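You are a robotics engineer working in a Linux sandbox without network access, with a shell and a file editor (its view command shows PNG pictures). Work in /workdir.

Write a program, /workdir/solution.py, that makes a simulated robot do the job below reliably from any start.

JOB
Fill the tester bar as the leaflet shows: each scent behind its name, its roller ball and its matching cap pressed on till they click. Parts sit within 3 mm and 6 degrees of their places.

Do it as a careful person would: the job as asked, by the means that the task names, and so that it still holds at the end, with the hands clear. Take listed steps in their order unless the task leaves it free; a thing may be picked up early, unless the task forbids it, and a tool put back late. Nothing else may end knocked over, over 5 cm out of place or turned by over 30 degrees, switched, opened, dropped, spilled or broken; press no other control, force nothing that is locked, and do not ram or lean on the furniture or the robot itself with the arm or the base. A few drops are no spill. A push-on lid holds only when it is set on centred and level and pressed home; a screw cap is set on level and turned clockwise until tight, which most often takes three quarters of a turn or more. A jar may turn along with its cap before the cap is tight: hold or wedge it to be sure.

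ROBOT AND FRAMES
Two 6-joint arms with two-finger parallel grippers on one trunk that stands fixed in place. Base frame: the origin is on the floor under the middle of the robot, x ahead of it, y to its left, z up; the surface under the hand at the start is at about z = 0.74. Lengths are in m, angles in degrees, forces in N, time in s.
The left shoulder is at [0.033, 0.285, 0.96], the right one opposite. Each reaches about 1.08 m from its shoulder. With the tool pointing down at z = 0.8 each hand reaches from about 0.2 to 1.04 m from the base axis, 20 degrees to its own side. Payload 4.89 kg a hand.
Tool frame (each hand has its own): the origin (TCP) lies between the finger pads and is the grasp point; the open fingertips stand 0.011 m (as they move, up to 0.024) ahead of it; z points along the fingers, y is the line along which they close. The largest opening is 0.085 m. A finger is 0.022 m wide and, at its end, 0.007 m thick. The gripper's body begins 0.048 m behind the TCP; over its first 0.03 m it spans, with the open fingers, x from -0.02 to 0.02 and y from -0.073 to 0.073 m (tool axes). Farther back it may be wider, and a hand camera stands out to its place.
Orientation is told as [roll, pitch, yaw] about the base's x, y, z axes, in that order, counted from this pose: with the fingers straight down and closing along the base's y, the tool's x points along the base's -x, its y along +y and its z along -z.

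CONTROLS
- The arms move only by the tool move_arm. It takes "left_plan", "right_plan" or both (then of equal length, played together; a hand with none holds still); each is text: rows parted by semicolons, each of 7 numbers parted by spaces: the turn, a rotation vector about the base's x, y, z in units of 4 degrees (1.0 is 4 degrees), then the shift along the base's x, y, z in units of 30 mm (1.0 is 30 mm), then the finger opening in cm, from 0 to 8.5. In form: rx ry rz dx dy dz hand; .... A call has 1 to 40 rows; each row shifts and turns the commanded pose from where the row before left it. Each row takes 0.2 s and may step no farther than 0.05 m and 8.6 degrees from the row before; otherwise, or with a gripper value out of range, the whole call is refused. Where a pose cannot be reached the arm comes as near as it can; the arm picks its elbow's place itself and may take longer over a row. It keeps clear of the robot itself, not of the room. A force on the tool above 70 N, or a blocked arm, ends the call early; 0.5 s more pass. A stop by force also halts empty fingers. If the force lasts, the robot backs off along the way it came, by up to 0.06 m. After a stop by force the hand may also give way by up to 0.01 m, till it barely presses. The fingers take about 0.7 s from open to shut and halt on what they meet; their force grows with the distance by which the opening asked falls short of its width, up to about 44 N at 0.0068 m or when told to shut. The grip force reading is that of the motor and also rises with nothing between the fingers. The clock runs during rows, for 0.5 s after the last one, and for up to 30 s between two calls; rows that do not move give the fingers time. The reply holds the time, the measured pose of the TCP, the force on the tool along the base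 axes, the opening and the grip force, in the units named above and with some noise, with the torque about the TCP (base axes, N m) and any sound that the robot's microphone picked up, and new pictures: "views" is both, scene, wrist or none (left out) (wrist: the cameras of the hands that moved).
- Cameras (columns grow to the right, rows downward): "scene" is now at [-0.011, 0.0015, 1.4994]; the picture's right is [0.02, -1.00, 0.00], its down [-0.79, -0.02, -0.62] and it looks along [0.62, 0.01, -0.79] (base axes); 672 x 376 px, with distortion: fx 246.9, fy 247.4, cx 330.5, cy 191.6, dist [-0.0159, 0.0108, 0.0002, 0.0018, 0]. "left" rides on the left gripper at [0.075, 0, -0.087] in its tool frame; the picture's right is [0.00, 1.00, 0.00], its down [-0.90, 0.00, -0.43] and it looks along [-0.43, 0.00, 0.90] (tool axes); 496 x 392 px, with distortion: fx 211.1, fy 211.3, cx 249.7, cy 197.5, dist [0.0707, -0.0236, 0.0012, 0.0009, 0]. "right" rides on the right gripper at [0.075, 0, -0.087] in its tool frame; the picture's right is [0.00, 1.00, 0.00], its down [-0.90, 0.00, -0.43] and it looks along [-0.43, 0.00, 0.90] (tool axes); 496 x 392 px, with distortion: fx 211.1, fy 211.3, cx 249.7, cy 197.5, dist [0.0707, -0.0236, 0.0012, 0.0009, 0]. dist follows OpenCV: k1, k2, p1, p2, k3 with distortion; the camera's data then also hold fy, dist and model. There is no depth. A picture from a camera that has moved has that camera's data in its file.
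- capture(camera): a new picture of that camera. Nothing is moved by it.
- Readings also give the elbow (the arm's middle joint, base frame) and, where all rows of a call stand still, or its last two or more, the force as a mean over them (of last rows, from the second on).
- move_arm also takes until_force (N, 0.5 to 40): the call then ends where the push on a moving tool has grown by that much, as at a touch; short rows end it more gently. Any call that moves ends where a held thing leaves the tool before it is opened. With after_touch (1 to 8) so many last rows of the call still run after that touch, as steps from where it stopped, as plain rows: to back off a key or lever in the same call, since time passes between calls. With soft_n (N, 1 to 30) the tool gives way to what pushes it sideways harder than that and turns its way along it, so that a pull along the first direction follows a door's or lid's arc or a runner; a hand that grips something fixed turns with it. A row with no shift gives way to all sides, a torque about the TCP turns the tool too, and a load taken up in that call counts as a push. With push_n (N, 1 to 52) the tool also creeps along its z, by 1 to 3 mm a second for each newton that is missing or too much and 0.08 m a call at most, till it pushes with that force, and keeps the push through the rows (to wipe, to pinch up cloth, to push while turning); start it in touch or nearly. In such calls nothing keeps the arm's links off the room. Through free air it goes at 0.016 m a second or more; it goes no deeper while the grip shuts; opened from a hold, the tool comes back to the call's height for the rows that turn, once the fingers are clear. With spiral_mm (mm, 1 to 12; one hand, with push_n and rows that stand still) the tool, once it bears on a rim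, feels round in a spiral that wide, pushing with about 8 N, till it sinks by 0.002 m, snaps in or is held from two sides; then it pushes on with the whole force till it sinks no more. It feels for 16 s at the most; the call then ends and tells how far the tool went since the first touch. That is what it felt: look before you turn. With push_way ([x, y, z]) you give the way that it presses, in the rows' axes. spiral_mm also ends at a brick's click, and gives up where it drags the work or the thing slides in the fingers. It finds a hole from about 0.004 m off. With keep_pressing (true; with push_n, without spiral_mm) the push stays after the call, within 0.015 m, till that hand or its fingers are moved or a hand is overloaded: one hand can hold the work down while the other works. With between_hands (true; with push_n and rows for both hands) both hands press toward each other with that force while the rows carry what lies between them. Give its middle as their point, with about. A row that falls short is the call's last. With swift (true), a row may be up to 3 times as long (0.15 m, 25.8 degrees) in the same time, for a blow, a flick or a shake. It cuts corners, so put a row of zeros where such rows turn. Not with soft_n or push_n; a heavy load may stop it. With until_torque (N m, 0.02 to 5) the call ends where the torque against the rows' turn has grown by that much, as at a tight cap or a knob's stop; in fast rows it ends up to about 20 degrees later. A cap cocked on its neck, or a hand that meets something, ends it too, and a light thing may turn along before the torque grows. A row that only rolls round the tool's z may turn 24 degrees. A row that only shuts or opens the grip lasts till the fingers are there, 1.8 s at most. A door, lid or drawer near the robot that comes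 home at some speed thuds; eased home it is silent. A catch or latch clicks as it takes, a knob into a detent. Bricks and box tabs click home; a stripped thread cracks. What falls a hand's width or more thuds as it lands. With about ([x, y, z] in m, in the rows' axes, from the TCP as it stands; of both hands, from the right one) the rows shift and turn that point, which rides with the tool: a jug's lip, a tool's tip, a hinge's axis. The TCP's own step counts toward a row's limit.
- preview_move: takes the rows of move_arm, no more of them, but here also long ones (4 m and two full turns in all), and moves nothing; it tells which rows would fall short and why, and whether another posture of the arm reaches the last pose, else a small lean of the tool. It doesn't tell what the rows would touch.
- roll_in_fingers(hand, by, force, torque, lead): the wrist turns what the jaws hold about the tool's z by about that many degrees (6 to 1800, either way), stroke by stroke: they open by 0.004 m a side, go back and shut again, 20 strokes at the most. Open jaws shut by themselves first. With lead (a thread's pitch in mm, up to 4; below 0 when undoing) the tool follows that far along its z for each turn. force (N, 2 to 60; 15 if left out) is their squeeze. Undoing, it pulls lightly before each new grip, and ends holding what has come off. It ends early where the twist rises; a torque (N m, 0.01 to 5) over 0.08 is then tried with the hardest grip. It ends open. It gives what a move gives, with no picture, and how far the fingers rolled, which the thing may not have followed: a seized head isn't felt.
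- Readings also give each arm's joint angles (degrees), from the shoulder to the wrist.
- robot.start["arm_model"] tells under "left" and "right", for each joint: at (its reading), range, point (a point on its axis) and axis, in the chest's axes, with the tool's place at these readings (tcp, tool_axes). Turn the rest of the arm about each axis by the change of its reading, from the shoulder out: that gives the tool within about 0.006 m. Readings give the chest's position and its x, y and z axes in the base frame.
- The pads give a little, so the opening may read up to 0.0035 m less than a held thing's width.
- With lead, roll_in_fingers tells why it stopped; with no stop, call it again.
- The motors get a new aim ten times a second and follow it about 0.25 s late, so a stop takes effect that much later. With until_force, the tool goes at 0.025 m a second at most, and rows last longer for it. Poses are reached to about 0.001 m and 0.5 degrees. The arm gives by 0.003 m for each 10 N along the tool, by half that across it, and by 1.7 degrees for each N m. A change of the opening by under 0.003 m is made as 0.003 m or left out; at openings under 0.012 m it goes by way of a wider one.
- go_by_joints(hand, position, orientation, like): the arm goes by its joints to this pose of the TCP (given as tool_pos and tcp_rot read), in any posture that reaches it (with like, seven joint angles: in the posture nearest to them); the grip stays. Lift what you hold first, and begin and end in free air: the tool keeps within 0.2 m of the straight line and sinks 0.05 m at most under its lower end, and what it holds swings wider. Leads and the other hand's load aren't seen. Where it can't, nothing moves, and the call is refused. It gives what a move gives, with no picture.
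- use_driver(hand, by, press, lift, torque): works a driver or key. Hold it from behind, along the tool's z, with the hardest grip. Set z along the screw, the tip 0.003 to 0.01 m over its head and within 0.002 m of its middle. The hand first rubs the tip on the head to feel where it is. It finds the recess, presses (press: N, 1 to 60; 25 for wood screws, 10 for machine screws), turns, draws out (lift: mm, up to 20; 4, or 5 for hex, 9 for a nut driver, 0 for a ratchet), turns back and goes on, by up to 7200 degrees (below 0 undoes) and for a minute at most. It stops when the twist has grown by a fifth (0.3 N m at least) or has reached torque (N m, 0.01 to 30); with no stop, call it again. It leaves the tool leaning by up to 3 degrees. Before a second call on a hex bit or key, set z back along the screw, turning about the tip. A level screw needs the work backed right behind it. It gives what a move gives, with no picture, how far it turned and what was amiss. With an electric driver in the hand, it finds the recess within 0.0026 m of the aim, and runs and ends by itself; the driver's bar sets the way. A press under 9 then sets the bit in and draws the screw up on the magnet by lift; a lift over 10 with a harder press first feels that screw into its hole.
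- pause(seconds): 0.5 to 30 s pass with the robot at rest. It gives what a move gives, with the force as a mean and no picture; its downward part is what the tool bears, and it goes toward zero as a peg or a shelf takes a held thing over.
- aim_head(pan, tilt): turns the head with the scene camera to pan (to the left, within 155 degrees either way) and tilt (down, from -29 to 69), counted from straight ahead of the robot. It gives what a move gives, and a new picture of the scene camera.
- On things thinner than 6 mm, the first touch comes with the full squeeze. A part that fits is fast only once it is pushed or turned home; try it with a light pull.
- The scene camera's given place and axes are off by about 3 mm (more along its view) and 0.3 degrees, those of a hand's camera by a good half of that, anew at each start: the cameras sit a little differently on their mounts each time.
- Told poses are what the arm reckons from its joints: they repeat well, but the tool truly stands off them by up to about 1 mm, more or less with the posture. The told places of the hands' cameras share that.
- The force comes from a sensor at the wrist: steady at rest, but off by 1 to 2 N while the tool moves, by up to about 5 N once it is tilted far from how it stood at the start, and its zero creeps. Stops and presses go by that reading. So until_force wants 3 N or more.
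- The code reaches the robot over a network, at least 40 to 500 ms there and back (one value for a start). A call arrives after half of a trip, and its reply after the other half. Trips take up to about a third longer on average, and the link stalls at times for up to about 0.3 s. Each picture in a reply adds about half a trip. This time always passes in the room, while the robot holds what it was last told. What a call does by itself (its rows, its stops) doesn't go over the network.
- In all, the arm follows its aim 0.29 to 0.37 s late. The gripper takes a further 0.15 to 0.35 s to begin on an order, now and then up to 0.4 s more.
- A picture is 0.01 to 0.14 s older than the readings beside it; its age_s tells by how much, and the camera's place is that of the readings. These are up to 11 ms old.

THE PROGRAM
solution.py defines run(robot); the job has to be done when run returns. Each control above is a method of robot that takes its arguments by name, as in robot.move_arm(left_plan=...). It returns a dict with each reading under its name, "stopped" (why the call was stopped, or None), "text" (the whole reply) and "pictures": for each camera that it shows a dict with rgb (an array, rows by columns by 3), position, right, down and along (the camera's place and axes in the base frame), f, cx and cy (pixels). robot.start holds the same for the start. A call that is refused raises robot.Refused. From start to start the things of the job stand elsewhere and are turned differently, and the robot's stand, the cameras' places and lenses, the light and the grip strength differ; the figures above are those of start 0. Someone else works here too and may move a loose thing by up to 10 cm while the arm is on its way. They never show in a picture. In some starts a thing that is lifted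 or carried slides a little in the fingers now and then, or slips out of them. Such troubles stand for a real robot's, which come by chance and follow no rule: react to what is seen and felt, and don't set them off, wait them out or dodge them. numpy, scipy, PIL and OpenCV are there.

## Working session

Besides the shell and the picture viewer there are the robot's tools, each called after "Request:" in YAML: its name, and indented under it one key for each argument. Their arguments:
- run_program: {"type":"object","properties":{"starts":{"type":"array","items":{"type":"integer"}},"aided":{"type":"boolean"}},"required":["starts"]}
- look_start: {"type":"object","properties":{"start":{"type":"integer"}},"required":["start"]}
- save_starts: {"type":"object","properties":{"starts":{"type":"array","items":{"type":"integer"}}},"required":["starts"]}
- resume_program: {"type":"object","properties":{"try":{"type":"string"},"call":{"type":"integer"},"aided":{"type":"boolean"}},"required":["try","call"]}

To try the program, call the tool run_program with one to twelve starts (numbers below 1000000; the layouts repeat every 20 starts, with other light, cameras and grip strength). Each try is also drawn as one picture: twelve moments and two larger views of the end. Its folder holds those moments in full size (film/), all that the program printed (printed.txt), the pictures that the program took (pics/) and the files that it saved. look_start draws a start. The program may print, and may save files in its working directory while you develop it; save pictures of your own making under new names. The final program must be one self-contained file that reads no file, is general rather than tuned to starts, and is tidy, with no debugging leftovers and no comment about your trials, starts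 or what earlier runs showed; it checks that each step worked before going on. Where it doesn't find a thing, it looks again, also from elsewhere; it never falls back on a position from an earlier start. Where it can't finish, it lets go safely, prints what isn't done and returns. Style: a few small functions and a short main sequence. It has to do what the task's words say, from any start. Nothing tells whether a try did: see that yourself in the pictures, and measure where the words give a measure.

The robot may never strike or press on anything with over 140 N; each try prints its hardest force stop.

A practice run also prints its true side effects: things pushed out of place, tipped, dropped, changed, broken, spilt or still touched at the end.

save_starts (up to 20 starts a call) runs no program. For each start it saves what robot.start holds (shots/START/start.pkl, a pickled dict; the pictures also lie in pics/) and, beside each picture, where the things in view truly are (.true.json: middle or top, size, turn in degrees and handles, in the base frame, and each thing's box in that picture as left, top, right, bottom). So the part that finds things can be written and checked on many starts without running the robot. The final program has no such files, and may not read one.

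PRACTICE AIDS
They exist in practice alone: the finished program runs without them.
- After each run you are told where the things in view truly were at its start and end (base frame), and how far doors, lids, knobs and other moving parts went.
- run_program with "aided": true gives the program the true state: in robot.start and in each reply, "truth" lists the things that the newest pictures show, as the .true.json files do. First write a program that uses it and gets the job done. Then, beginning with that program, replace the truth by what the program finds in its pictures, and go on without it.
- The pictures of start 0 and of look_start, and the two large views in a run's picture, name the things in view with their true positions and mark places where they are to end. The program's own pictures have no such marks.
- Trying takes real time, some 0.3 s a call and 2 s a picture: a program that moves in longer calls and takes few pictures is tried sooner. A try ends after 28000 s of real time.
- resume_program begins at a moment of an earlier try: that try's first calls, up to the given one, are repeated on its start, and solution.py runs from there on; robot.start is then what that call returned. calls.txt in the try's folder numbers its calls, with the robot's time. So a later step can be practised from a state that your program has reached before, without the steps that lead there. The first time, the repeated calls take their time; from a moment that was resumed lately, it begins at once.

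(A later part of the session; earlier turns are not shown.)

View /workdir/dev/a.png

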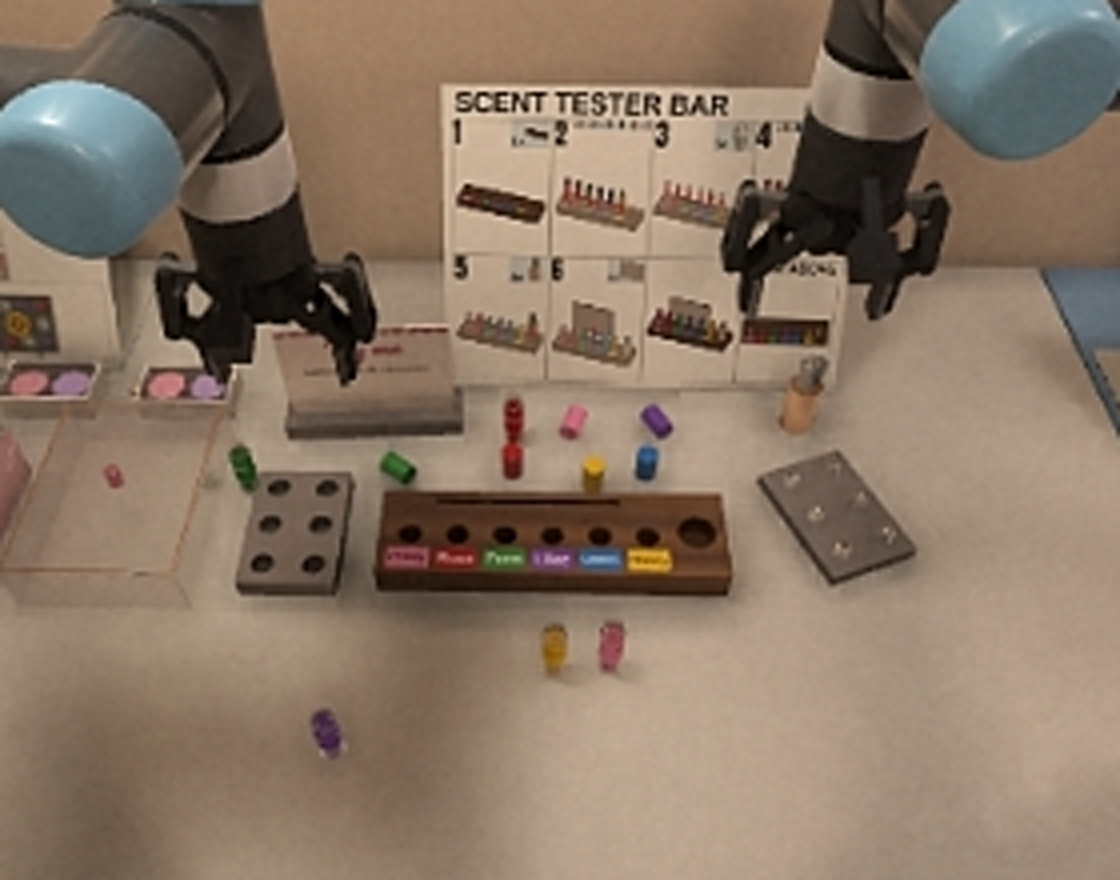

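View /workdir/dev/b.png

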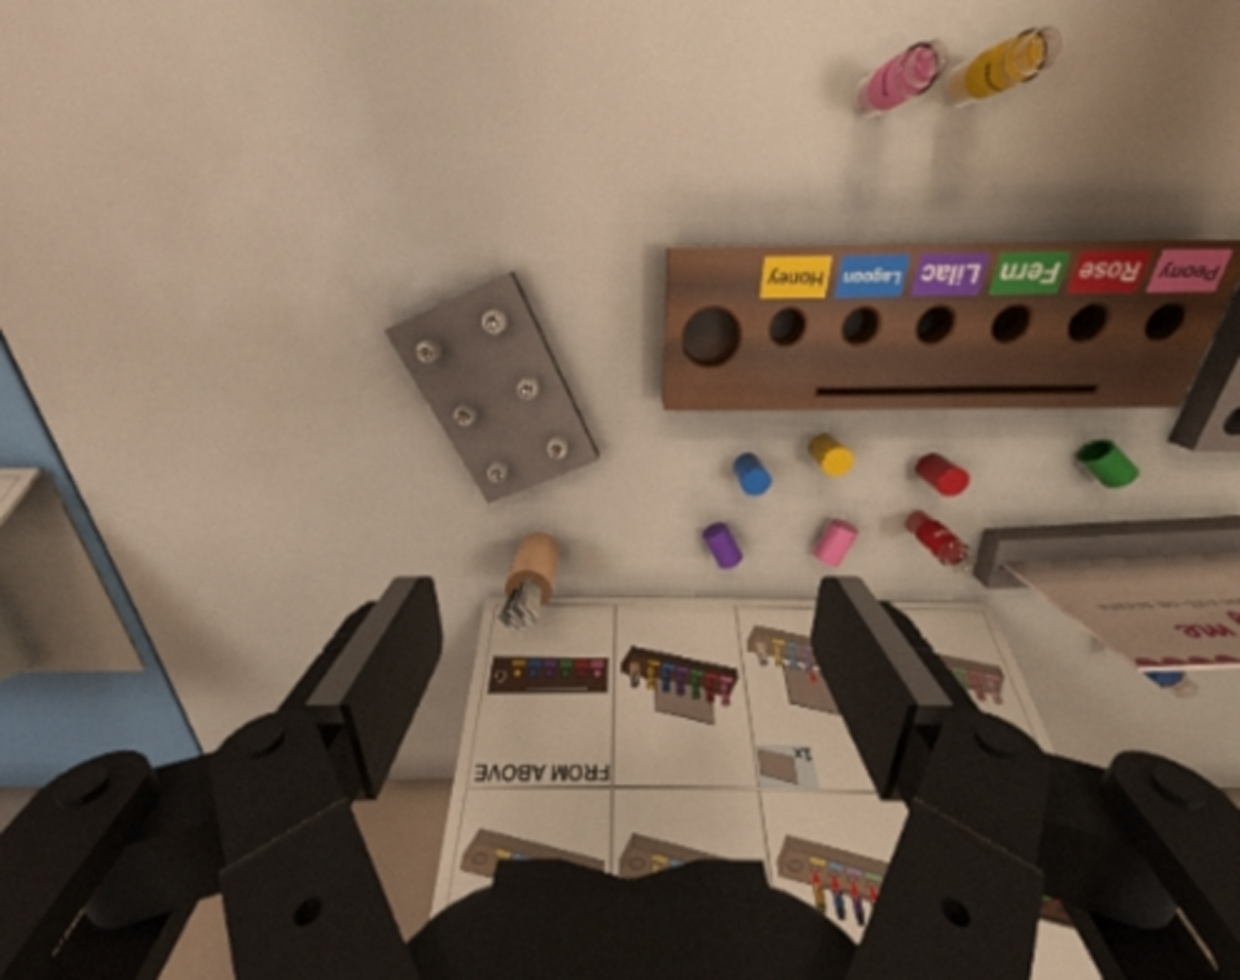

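View /workdir/dev/c.png

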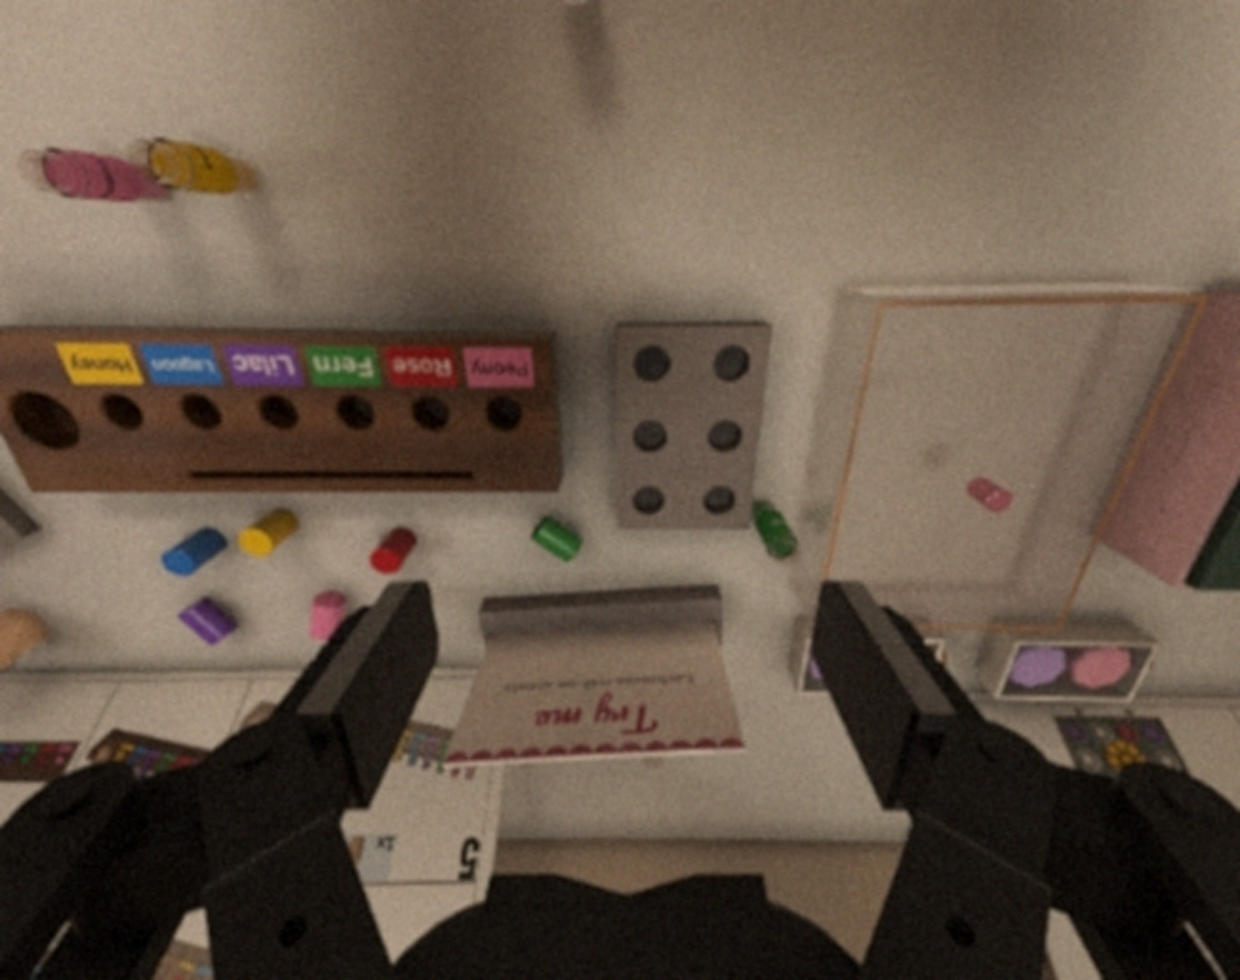

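```bash
cd /workdir; cat > dev/truth.py <<'E'
import json,sys
for s in range(20):
    T={}
    d=json.load(open(f'shots/{s}/pics/000_scene.true.json'))
    print('---',s,[k for k in d])
    for t in d['things']:
        print('   ',t['name'][:22].ljust(22),t['centre'],t['size'],t['yaw'],t['tilt'],t['foot_top_z'],{k:v for k,v in t.items() if k not in('name','centre','size','yaw','tilt','foot_top_z','box')} or '')
E
python3 dev/truth.py | head -150
```

```text
--- 0 ['time_s', 'things']
    tester bar             [0.55, -0.015, 0.757] [0.324, 0.096, 0.034] -90.0 0 [0.74, 0.774] 
    peony tester bottle    [0.428, -0.066, 0.773] [0.02, 0.02, 0.066] 170.0 0 [0.74, 0.806] 
    rose tester bottle     [0.695, 0.025, 0.773] [0.02, 0.02, 0.066] -100.0 0 [0.74, 0.806] 
    fern tester bottle     [0.626, 0.289, 0.773] [0.02, 0.02, 0.066] 59.0 0 [0.74, 0.806] 
    lilac tester bottle    [0.343, 0.166, 0.773] [0.02, 0.02, 0.066] 29.0 0 [0.74, 0.806] 
    lagoon tester bottle   [0.804, 0.212, 0.773] [0.02, 0.02, 0.066] 34.0 0 [0.74, 0.806] 
    honey tester bottle    [0.424, -0.017, 0.773] [0.02, 0.02, 0.066] -121.0 0 [0.74, 0.806] 
    blotter cup            [0.725, -0.273, 0.784] [0.034, 0.034, 0.089] -141.0 0 [0.74, 0.829] 
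    header card            [0.717, 0.172, 0.809] [0.17, 0.003, 0.13] -86.0 2 [0.744, 0.874] 
    roller ball            [0.629, -0.251, 0.757] [0.013, 0.013, 0.023] -67.0 0 [0.746, 0.769] 
    tester cap             [0.712, -0.037, 0.751] [0.022, 0.022, 0.032] -18.0 90 [0.74, 0.762] 
    roller ball            [0.648, -0.295, 0.757] [0.013, 0.013, 0.023] -67.0 0 [0.746, 0.769] 
    tester cap             [0.651, 0.025, 0.756] [0.022, 0.022, 0.032] -87.0 0 [0.74, 0.772] 
    roller ball            [0.587, -0.268, 0.757] [0.013, 0.013, 0.023] -67.0 0 [0.746, 0.769] 
    tester cap             [0.646, 0.14, 0.751] [0.022, 0.022, 0.032] -129.0 90 [0.74, 0.762] 
    roller ball            [0.606, -0.313, 0.757] [0.013, 0.013, 0.023] -67.0 0 [0.746, 0.769] 
--- 1 ['time_s', 'things']
    tester bar             [0.548, -0.071, 0.757] [0.324, 0.096, 0.034] -91.0 0 [0.74, 0.774] 
    peony tester bottle    [0.729, -0.068, 0.773] [0.02, 0.02, 0.066] -91.0 0 [0.74, 0.806] 
    rose tester bottle     [0.771, -0.004, 0.773] [0.02, 0.02, 0.066] 103.0 0 [0.74, 0.806] 
    fern tester bottle     [0.439, -0.032, 0.773] [0.02, 0.02, 0.066] -78.0 0 [0.74, 0.806] 
    lilac tester bottle    [0.54, 0.193, 0.777] [0.02, 0.02, 0.066] -77.0 0 [0.744, 0.81] 
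    lagoon tester bottle   [0.428, -0.134, 0.773] [0.02, 0.02, 0.066] -157.0 0 [0.74, 0.806] 
    honey tester bottle    [0.424, 0.094, 0.773] [0.02, 0.02, 0.066] 44.0 0 [0.74, 0.806] 
    blotter cup            [0.356, -0.135, 0.784] [0.034, 0.034, 0.089] 119.0 0 [0.74, 0.829] 
    header card            [0.751, 0.143, 0.809] [0.17, 0.003, 0.13] -104.0 2 [0.744, 0.874] 
    roller ball            [0.636, -0.279, 0.757] [0.013, 0.013, 0.023] -64.0 0 [0.746, 0.769] 
    tester cap             [0.633, -0.157, 0.751] [0.022, 0.022, 0.032] -127.0 90 [0.74, 0.762] 
    roller ball            [0.656, -0.323, 0.757] [0.013, 0.013, 0.023] -64.0 0 [0.746, 0.769] 
    tester cap             [0.654, -0.048, 0.756] [0.022, 0.022, 0.032] -61.0 0 [0.74, 0.772] 
    roller ball            [0.594, -0.299, 0.757] [0.013, 0.013, 0.023] -64.0 0 [0.746, 0.769] 
    tester cap             [0.655, 0.097, 0.756] [0.022, 0.022, 0.032] -97.0 0 [0.74, 0.772] 
    roller ball            [0.615, -0.343, 0.757] [0.013, 0.013, 0.023] -64.0 0 [0.746, 0.769] 
--- 2 ['time_s', 'things']
    tester bar             [0.582, -0.17, 0.757] [0.324, 0.096, 0.034] -91.0 0 [0.74, 0.774] 
    peony tester bottle    [0.709, -0.048, 0.773] [0.02, 0.02, 0.066] 0.0 0 [0.74, 0.806] 
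    rose tester bottle     [0.469, -0.133, 0.773] [0.02, 0.02, 0.066] 133.0 0 [0.74, 0.806] 
    fern tester bottle     [0.713, 0.088, 0.773] [0.02, 0.02, 0.066] 180.0 0 [0.74, 0.806] 
    lilac tester bottle    [0.39, -0.025, 0.773] [0.02, 0.02, 0.066] -13.0 0 [0.74, 0.806] 
    lagoon tester bottle   [0.505, 0.057, 0.773] [0.02, 0.02, 0.066] 178.0 0 [0.74, 0.806] 
    honey tester bottle    [0.494, 0.148, 0.773] [0.02, 0.02, 0.066] 166.0 0 [0.74, 0.806] 
    blotter cup            [0.753, -0.218, 0.784] [0.034, 0.034, 0.089] -82.0 0 [0.74, 0.829] 
    header card            [0.768, 0.034, 0.809] [0.17, 0.003, 0.13] -86.0 2 [0.744, 0.874] 
    roller ball            [0.626, -0.428, 0.757] [0.013, 0.013, 0.023] -105.0 0 [0.746, 0.769] 
    tester cap             [0.671, -0.242, 0.756] [0.022, 0.022, 0.032] -93.0 0 [0.74, 0.772] 
    roller ball            [0.614, -0.474, 0.757] [0.013, 0.013, 0.023] -105.0 0 [0.746, 0.769] 
    tester cap             [0.708, -0.146, 0.756] [0.022, 0.022, 0.032] -122.0 0 [0.74, 0.772] 
    roller ball            [0.582, -0.416, 0.757] [0.013, 0.013, 0.023] -105.0 0 [0.746, 0.769] 
    tester cap             [0.708, -0.004, 0.751] [0.022, 0.022, 0.032] -140.0 90 [0.74, 0.762] 
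    roller ball            [0.57, -0.462, 0.757] [0.013, 0.013, 0.023] -105.0 0 [0.746, 0.769] 
--- 3 ['time_s', 'things']
    tester bar             [0.596, -0.029, 0.757] [0.324, 0.096, 0.034] -90.0 0 [0.74, 0.774] 
    peony tester bottle    [0.433, 0.138, 0.773] [0.02, 0.02, 0.066] 27.0 0 [0.74, 0.806] 
    rose tester bottle     [0.445, 0.028, 0.773] [0.02, 0.02, 0.066] -139.0 0 [0.74, 0.806] 
    fern tester bottle     [0.708, 0.156, 0.773] [0.02, 0.02, 0.066] 44.0 0 [0.74, 0.806] 
    lilac tester bottle    [0.501, -0.064, 0.773] [0.02, 0.02, 0.066] 125.0 0 [0.74, 0.806] 
    lagoon tester bottle   [0.797, 0.015, 0.773] [0.02, 0.02, 0.066] -154.0 0 [0.74, 0.806] 
    honey tester bottle    [0.864, 0.134, 0.773] [0.02, 0.02, 0.066] -17.0 0 [0.74, 0.806] 
    blotter cup            [0.561, -0.403, 0.784] [0.034, 0.034, 0.089] 54.0 0 [0.74, 0.829] 
    header card            [0.769, 0.201, 0.809] [0.17, 0.003, 0.13] -93.0 2 [0.744, 0.874] 
    roller ball            [0.66, -0.24, 0.757] [0.013, 0.013, 0.023] -83.0 0 [0.746, 0.769] 
    tester cap             [0.712, -0.099, 0.756] [0.022, 0.022, 0.032] -76.0 0 [0.74, 0.772] 
    roller ball            [0.666, -0.288, 0.757] [0.013, 0.013, 0.023] -83.0 0 [0.746, 0.769] 
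    tester cap             [0.724, 0.017, 0.756] [0.022, 0.022, 0.032] -113.0 0 [0.74, 0.772] 
    roller ball            [0.614, -0.246, 0.757] [0.013, 0.013, 0.023] -83.0 0 [0.746, 0.769] 
    tester cap             [0.68, 0.102, 0.751] [0.022, 0.022, 0.032] 176.0 90 [0.74, 0.762] 
    roller ball            [0.62, -0.294, 0.757] [0.013, 0.013, 0.023] -83.0 0 [0.746, 0.769] 
--- 4 ['time_s', 'things']
    tester bar             [0.592, -0.017, 0.757] [0.324, 0.096, 0.034] -88.0 0 [0.74, 0.774] 
    peony tester bottle    [0.459, 0.049, 0.773] [0.02, 0.02, 0.066] -53.0 0 [0.74, 0.806] 
    rose tester bottle     [0.451, 0.161, 0.773] [0.02, 0.02, 0.066] 121.0 0 [0.74, 0.806] 
    fern tester bottle     [0.451, 0.211, 0.773] [0.02, 0.02, 0.066] 43.0 0 [0.74, 0.806] 
    lilac tester bottle    [0.497, -0.071, 0.773] [0.02, 0.02, 0.066] -156.0 0 [0.74, 0.806] 
    lagoon tester bottle   [0.759, 0.03, 0.773] [0.02, 0.02, 0.066] -1.0 0 [0.74, 0.806] 
    honey tester bottle    [0.413, 0.106, 0.773] [0.02, 0.02, 0.066] 40.0 0 [0.74, 0.806] 
    blotter cup            [0.773, -0.092, 0.784] [0.034, 0.034, 0.089] 133.0 0 [0.74, 0.829] 
    header card            [0.795, 0.168, 0.809] [0.17, 0.003, 0.13] -108.0 2 [0.744, 0.874] 
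    roller ball            [0.74, -0.237, 0.757] [0.013, 0.013, 0.023] -69.0 0 [0.746, 0.769] 
    tester cap             [0.689, -0.115, 0.756] [0.022, 0.022, 0.032] -112.0 0 [0.74, 0.772] 
    roller ball            [0.757, -0.282, 0.757] [0.013, 0.013, 0.023] -69.0 0 [0.746, 0.769] 
    tester cap             [0.698, -0.001, 0.756] [0.022, 0.022, 0.032] -92.0 0 [0.74, 0.772] 
    roller ball            [0.697, -0.253, 0.757] [0.013, 0.013, 0.023] -69.0 0 [0.746, 0.769] 
    tester cap             [0.685, 0.125, 0.751] [0.022, 0.022, 0.032] 178.0 90 [0.74, 0.762] 
    roller ball            [0.714, -0.298, 0.757] [0.013, 0.013, 0.023] -69.0 0 [0.746, 0.769] 
--- 5 ['time_s', 'things']
    tester bar             [0.6, 0.035, 0.757] [0.324, 0.096, 0.034] -90.0 0 [0.74, 0.774] 
    peony tester bottle    [0.497, 0.139, 0.773] [0.02, 0.02, 0.066] 63.0 0 [0.74, 0.806] 
    rose tester bottle     [0.744, 0.05, 0.773] [0.02, 0.02, 0.066] 82.0 0 [0.74, 0.806] 
    fern tester bottle     [0.601, 0.339, 0.773] [0.02, 0.02, 0.066] 172.0 0 [0.74, 0.806] 
    lilac tester bottle    [0.467, 0.046, 0.773] [0.02, 0.02, 0.066] 159.0 0 [0.74, 0.806] 
    lagoon tester bottle   [0.399, 0.226, 0.773] [0.02, 0.02, 0.066] -179.0 0 [0.74, 0.806] 
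    honey tester bottle    [0.508, 0.048, 0.773] [0.02, 0.02, 0.066] 74.0 0 [0.74, 0.806] 
    blotter cup            [0.596, -0.338, 0.784] [0.034, 0.034, 0.089] 178.0 0 [0.74, 0.829] 
    header card            [0.764, 0.22, 0.809] [0.17, 0.003, 0.13] -92.0 2 [0.744, 0.874] 
    roller ball            [0.741, -0.188, 0.757] [0.013, 0.013, 0.023] -93.0 0 [0.746, 0.769] 
    tester cap             [0.757, 0.003, 0.756] [0.022, 0.022, 0.032] -71.0 0 [0.74, 0.772] 
    roller ball            [0.739, -0.236, 0.757] [0.013, 0.013, 0.023] -93.0 0 [0.746, 0.769] 
    tester cap             [0.69, 0.059, 0.751] [0.022, 0.022, 0.032] -124.0 90 [0.74, 0.762] 
    roller ball            [0.695, -0.186, 0.757] [0.013, 0.013, 0.023] -93.0 0 [0.746, 0.769] 
    tester cap             [0.696, 0.168, 0.756] [0.022, 0.022, 0.032] -69.0 0 [0.74, 0.772] 
    roller ball            [0.693, -0.234, 0.757] [0.013, 0.013, 0.023] -93.0 0 [0.746, 0.769] 
--- 6 ['time_s', 'things']
    tester bar             [0.603, -0.032, 0.757] [0.324, 0.096, 0.034] -89.0 0 [0.74, 0.774] 
    peony tester bottle    [0.502, 0.173, 0.773] [0.02, 0.02, 0.066] 122.0 0 [0.74, 0.806] 
    rose tester bottle     [0.45, -0.016, 0.773] [0.02, 0.02, 0.066] -114.0 0 [0.74, 0.806] 
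    fern tester bottle     [0.725, 0.267, 0.773] [0.02, 0.02, 0.066] 60.0 0 [0.74, 0.806] 
    lilac tester bottle    [0.914, 0.118, 0.773] [0.02, 0.02, 0.066] -109.0 0 [0.74, 0.806] 
    lagoon tester bottle   [0.654, 0.217, 0.777] [0.02, 0.02, 0.066] -96.0 0 [0.744, 0.81] 
    honey tester bottle    [0.585, 0.167, 0.773] [0.02, 0.02, 0.066] -139.0 0 [0.74, 0.806] 
    blotter cup            [0.411, -0.114, 0.784] [0.034, 0.034, 0.089] 81.0 0 [0.74, 0.829] 
    header card            [0.781, 0.195, 0.809] [0.17, 0.003, 0.13] -91.0 2 [0.744, 0.874] 
    roller ball            [0.639, -0.295, 0.757] [0.013, 0.013, 0.023] -100.0 0 [0.746, 0.769] 
    tester cap             [0.74, -0.119, 0.756] [0.022, 0.022, 0.032] -105.0 0 [0.74, 0.772] 
    roller ball            [0.63, -0.342, 0.757] [0.013, 0.013, 0.023] -100.0 0 [0.746, 0.769] 
    tester cap             [0.708, 0.017, 0.751] [0.022, 0.022, 0.032] -114.0 90 [0.74, 0.762] 
    roller ball            [0.594, -0.287, 0.757] [0.013, 0.013, 0.023] -100.0 0 [0.746, 0.769] 
    tester cap             [0.709, 0.142, 0.751] [0.022, 0.022, 0.032] -58.0 90 [0.74, 0.762] 
    roller ball            [0.585, -0.334, 0.757] [0.013, 0.013, 0.023] -100.0 0 [0.746, 0.769] 
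--- 7 ['time_s', 'things']
    tester bar             [0.6, -0.065, 0.757] [0.324, 0.096, 0.034] -90.0 0 [0.74, 0.774] 
    peony tester bottle    [0.74, -0.039, 0.773] [0.02, 0.02, 0.066] -117.0 0 [0.74, 0.806] 
    rose tester bottle     [0.475, -0.006, 0.773] [0.02, 0.02, 0.066] 165.0 0 [0.74, 0.806] 
    fern tester bottle     [0.437, -0.087, 0.773] [0.02, 0.02, 0.066] -159.0 0 [0.74, 0.806] 
    lilac tester bottle    [0.852, 0.132, 0.773] [0.02, 0.02, 0.066] 18.0 0 [0.74, 0.806] 
    lagoon tester bottle   [0.736, 0.016, 0.773] [0.02, 0.02, 0.066] -163.0 0 [0.74, 0.806] 
    honey tester bottle    [0.431, 0.21, 0.773] [0.02, 0.02, 0.066] 6.0 0 [0.74, 0.806] 
    blotter cup            [0.776, -0.3, 0.784] [0.034, 0.034, 0.089] 27.0 0 [0.74, 0.829] 
    header card            [0.761, 0.141, 0.809] [0.17, 0.003, 0.13] -87.0 2 [0.744, 0.874] 
    roller ball            [0.674, -0.296, 0.757] [0.013, 0.013, 0.023] -65.0 0 [0.746, 0.769] 
    tester cap             [0.754, -0.132, 0.751] [0.022, 0.022, 0.032] -9.0 90 [0.74, 0.762] 
    roller ball            [0.695, -0.339, 0.757] [0.013, 0.013, 0.023] -65.0 0 [0.746, 0.769] 
    tester cap             [0.7, -0.052, 0.756] [0.022, 0.022, 0.032] -95.0 0 [0.74, 0.772] 
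    roller ball            [0.633, -0.315, 0.757] [0.013, 0.013, 0.023] -65.0 0 [0.746, 0.769] 
    tester cap             [0.679, 0.063, 0.756] [0.022, 0.022, 0.032] -81.0 0 [0.74, 0.772] 
    roller ball            [0.653, -0.358, 0.757] [0.013, 0.013, 0.023] -65.0 0 [0.746, 0.769] 
--- 8 ['time_s', 'things']
    tester bar             [0.605, 0.002, 0.757] [0.324, 0.096, 0.034] -90.0 0 [0.74, 0.774] 
    peony tester bottle    [0.772, 0.008, 0.773] [0.02, 0.02, 0.066] -162.0 0 [0.74, 0.806] 
    rose tester bottle     [0.71, 0.198, 0.773] [0.02, 0.02, 0.066] 17.0 0 [0.74, 0.806] 
    fern tester bottle     [0.851, 0.239, 0.773] [0.02, 0.02, 0.066] 63.0 0 [0.74, 0.806] 
    lilac tester bottle    [0.927, 0.155, 0.773] [0.02, 0.02, 0.066] -141.0 0 [0.74, 0.806] 
    lagoon tester bottle   [0.373, 0.147, 0.773] [0.02, 0.02, 0.066] 106.0 0 [0.74, 0.806] 
    honey tester bottle    [0.479, -0.013, 0.773] [0.02, 0.02, 0.066] 26.0 0 [0.74, 0.806] 
    blotter cup            [0.747, -0.147, 0.784] [0.034, 0.034, 0.089] 107.0 0 [0.74, 0.829] 
    header card            [0.763, 0.186, 0.809] [0.17, 0.003, 0.13] -90.0 2 [0.744, 0.874] 
    roller ball            [0.601, -0.233, 0.757] [0.013, 0.013, 0.023] -68.0 0 [0.746, 0.769] 
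    tester cap             [0.758, -0.055, 0.756] [0.022, 0.022, 0.032] -115.0 0 [0.74, 0.772] 
    roller ball            [0.619, -0.278, 0.757] [0.013, 0.013, 0.023] -68.0 0 [0.746, 0.769] 
    tester cap             [0.699, 0.023, 0.756] [0.022, 0.022, 0.032] -106.0 0 [0.74, 0.772] Traceback (most recent call last):
  File "/workdir/dev/truth.py", line 7, in <module>
    print('   ',t['name'][:22].ljust(22),t['centre'],t['size'],t['yaw'],t['tilt'],t['foot_top_z'],{k:v for k,v in t.items() if k not in('name','centre','size','yaw','tilt','foot_top_z','box')} or '')
    ~~~~~^^^^^^^^^^^^^^^^^^^^^^^^^^^^^^^^^^^^^^^^^^^^^^^^^^^^^^^^^^^^^^^^^^^^^^^^^^^^^^^^^^^^^^^^^^^^^^^^^^^^^^^^^^^^^^^^^^^^^^^^^^^^^^^^^^^^^^^^^^^^^^^^^^^^^^^^^^^^^^^^^^^^^^^^^^^^^^^^^^^^^^^^^^^^^^
BrokenPipeError: [Errno 32] Broken pipe
```

```bash
cd /workdir; cat > dev/mont.py <<'E'
import cv2,numpy as np
for k in range(0,20,4):
    ims=[cv2.resize(cv2.imread(f'shots/{s}/pics/000_scene.png')[50:310,150:520],None,fx=2.5,fy=2.5,interpolation=cv2.INTER_CUBIC) for s in range(k,k+4)]
    for i,im in enumerate(ims): cv2.putText(im,str(k+i),(10,40),0,1.2,(0,255,255),2)
    cv2.imwrite(f'dev/m{k//4}.png',np.vstack([np.hstack(ims[:2]),np.hstack(ims[2:])]))
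E
python3 dev/mont.py
```

```text
(no output)
```

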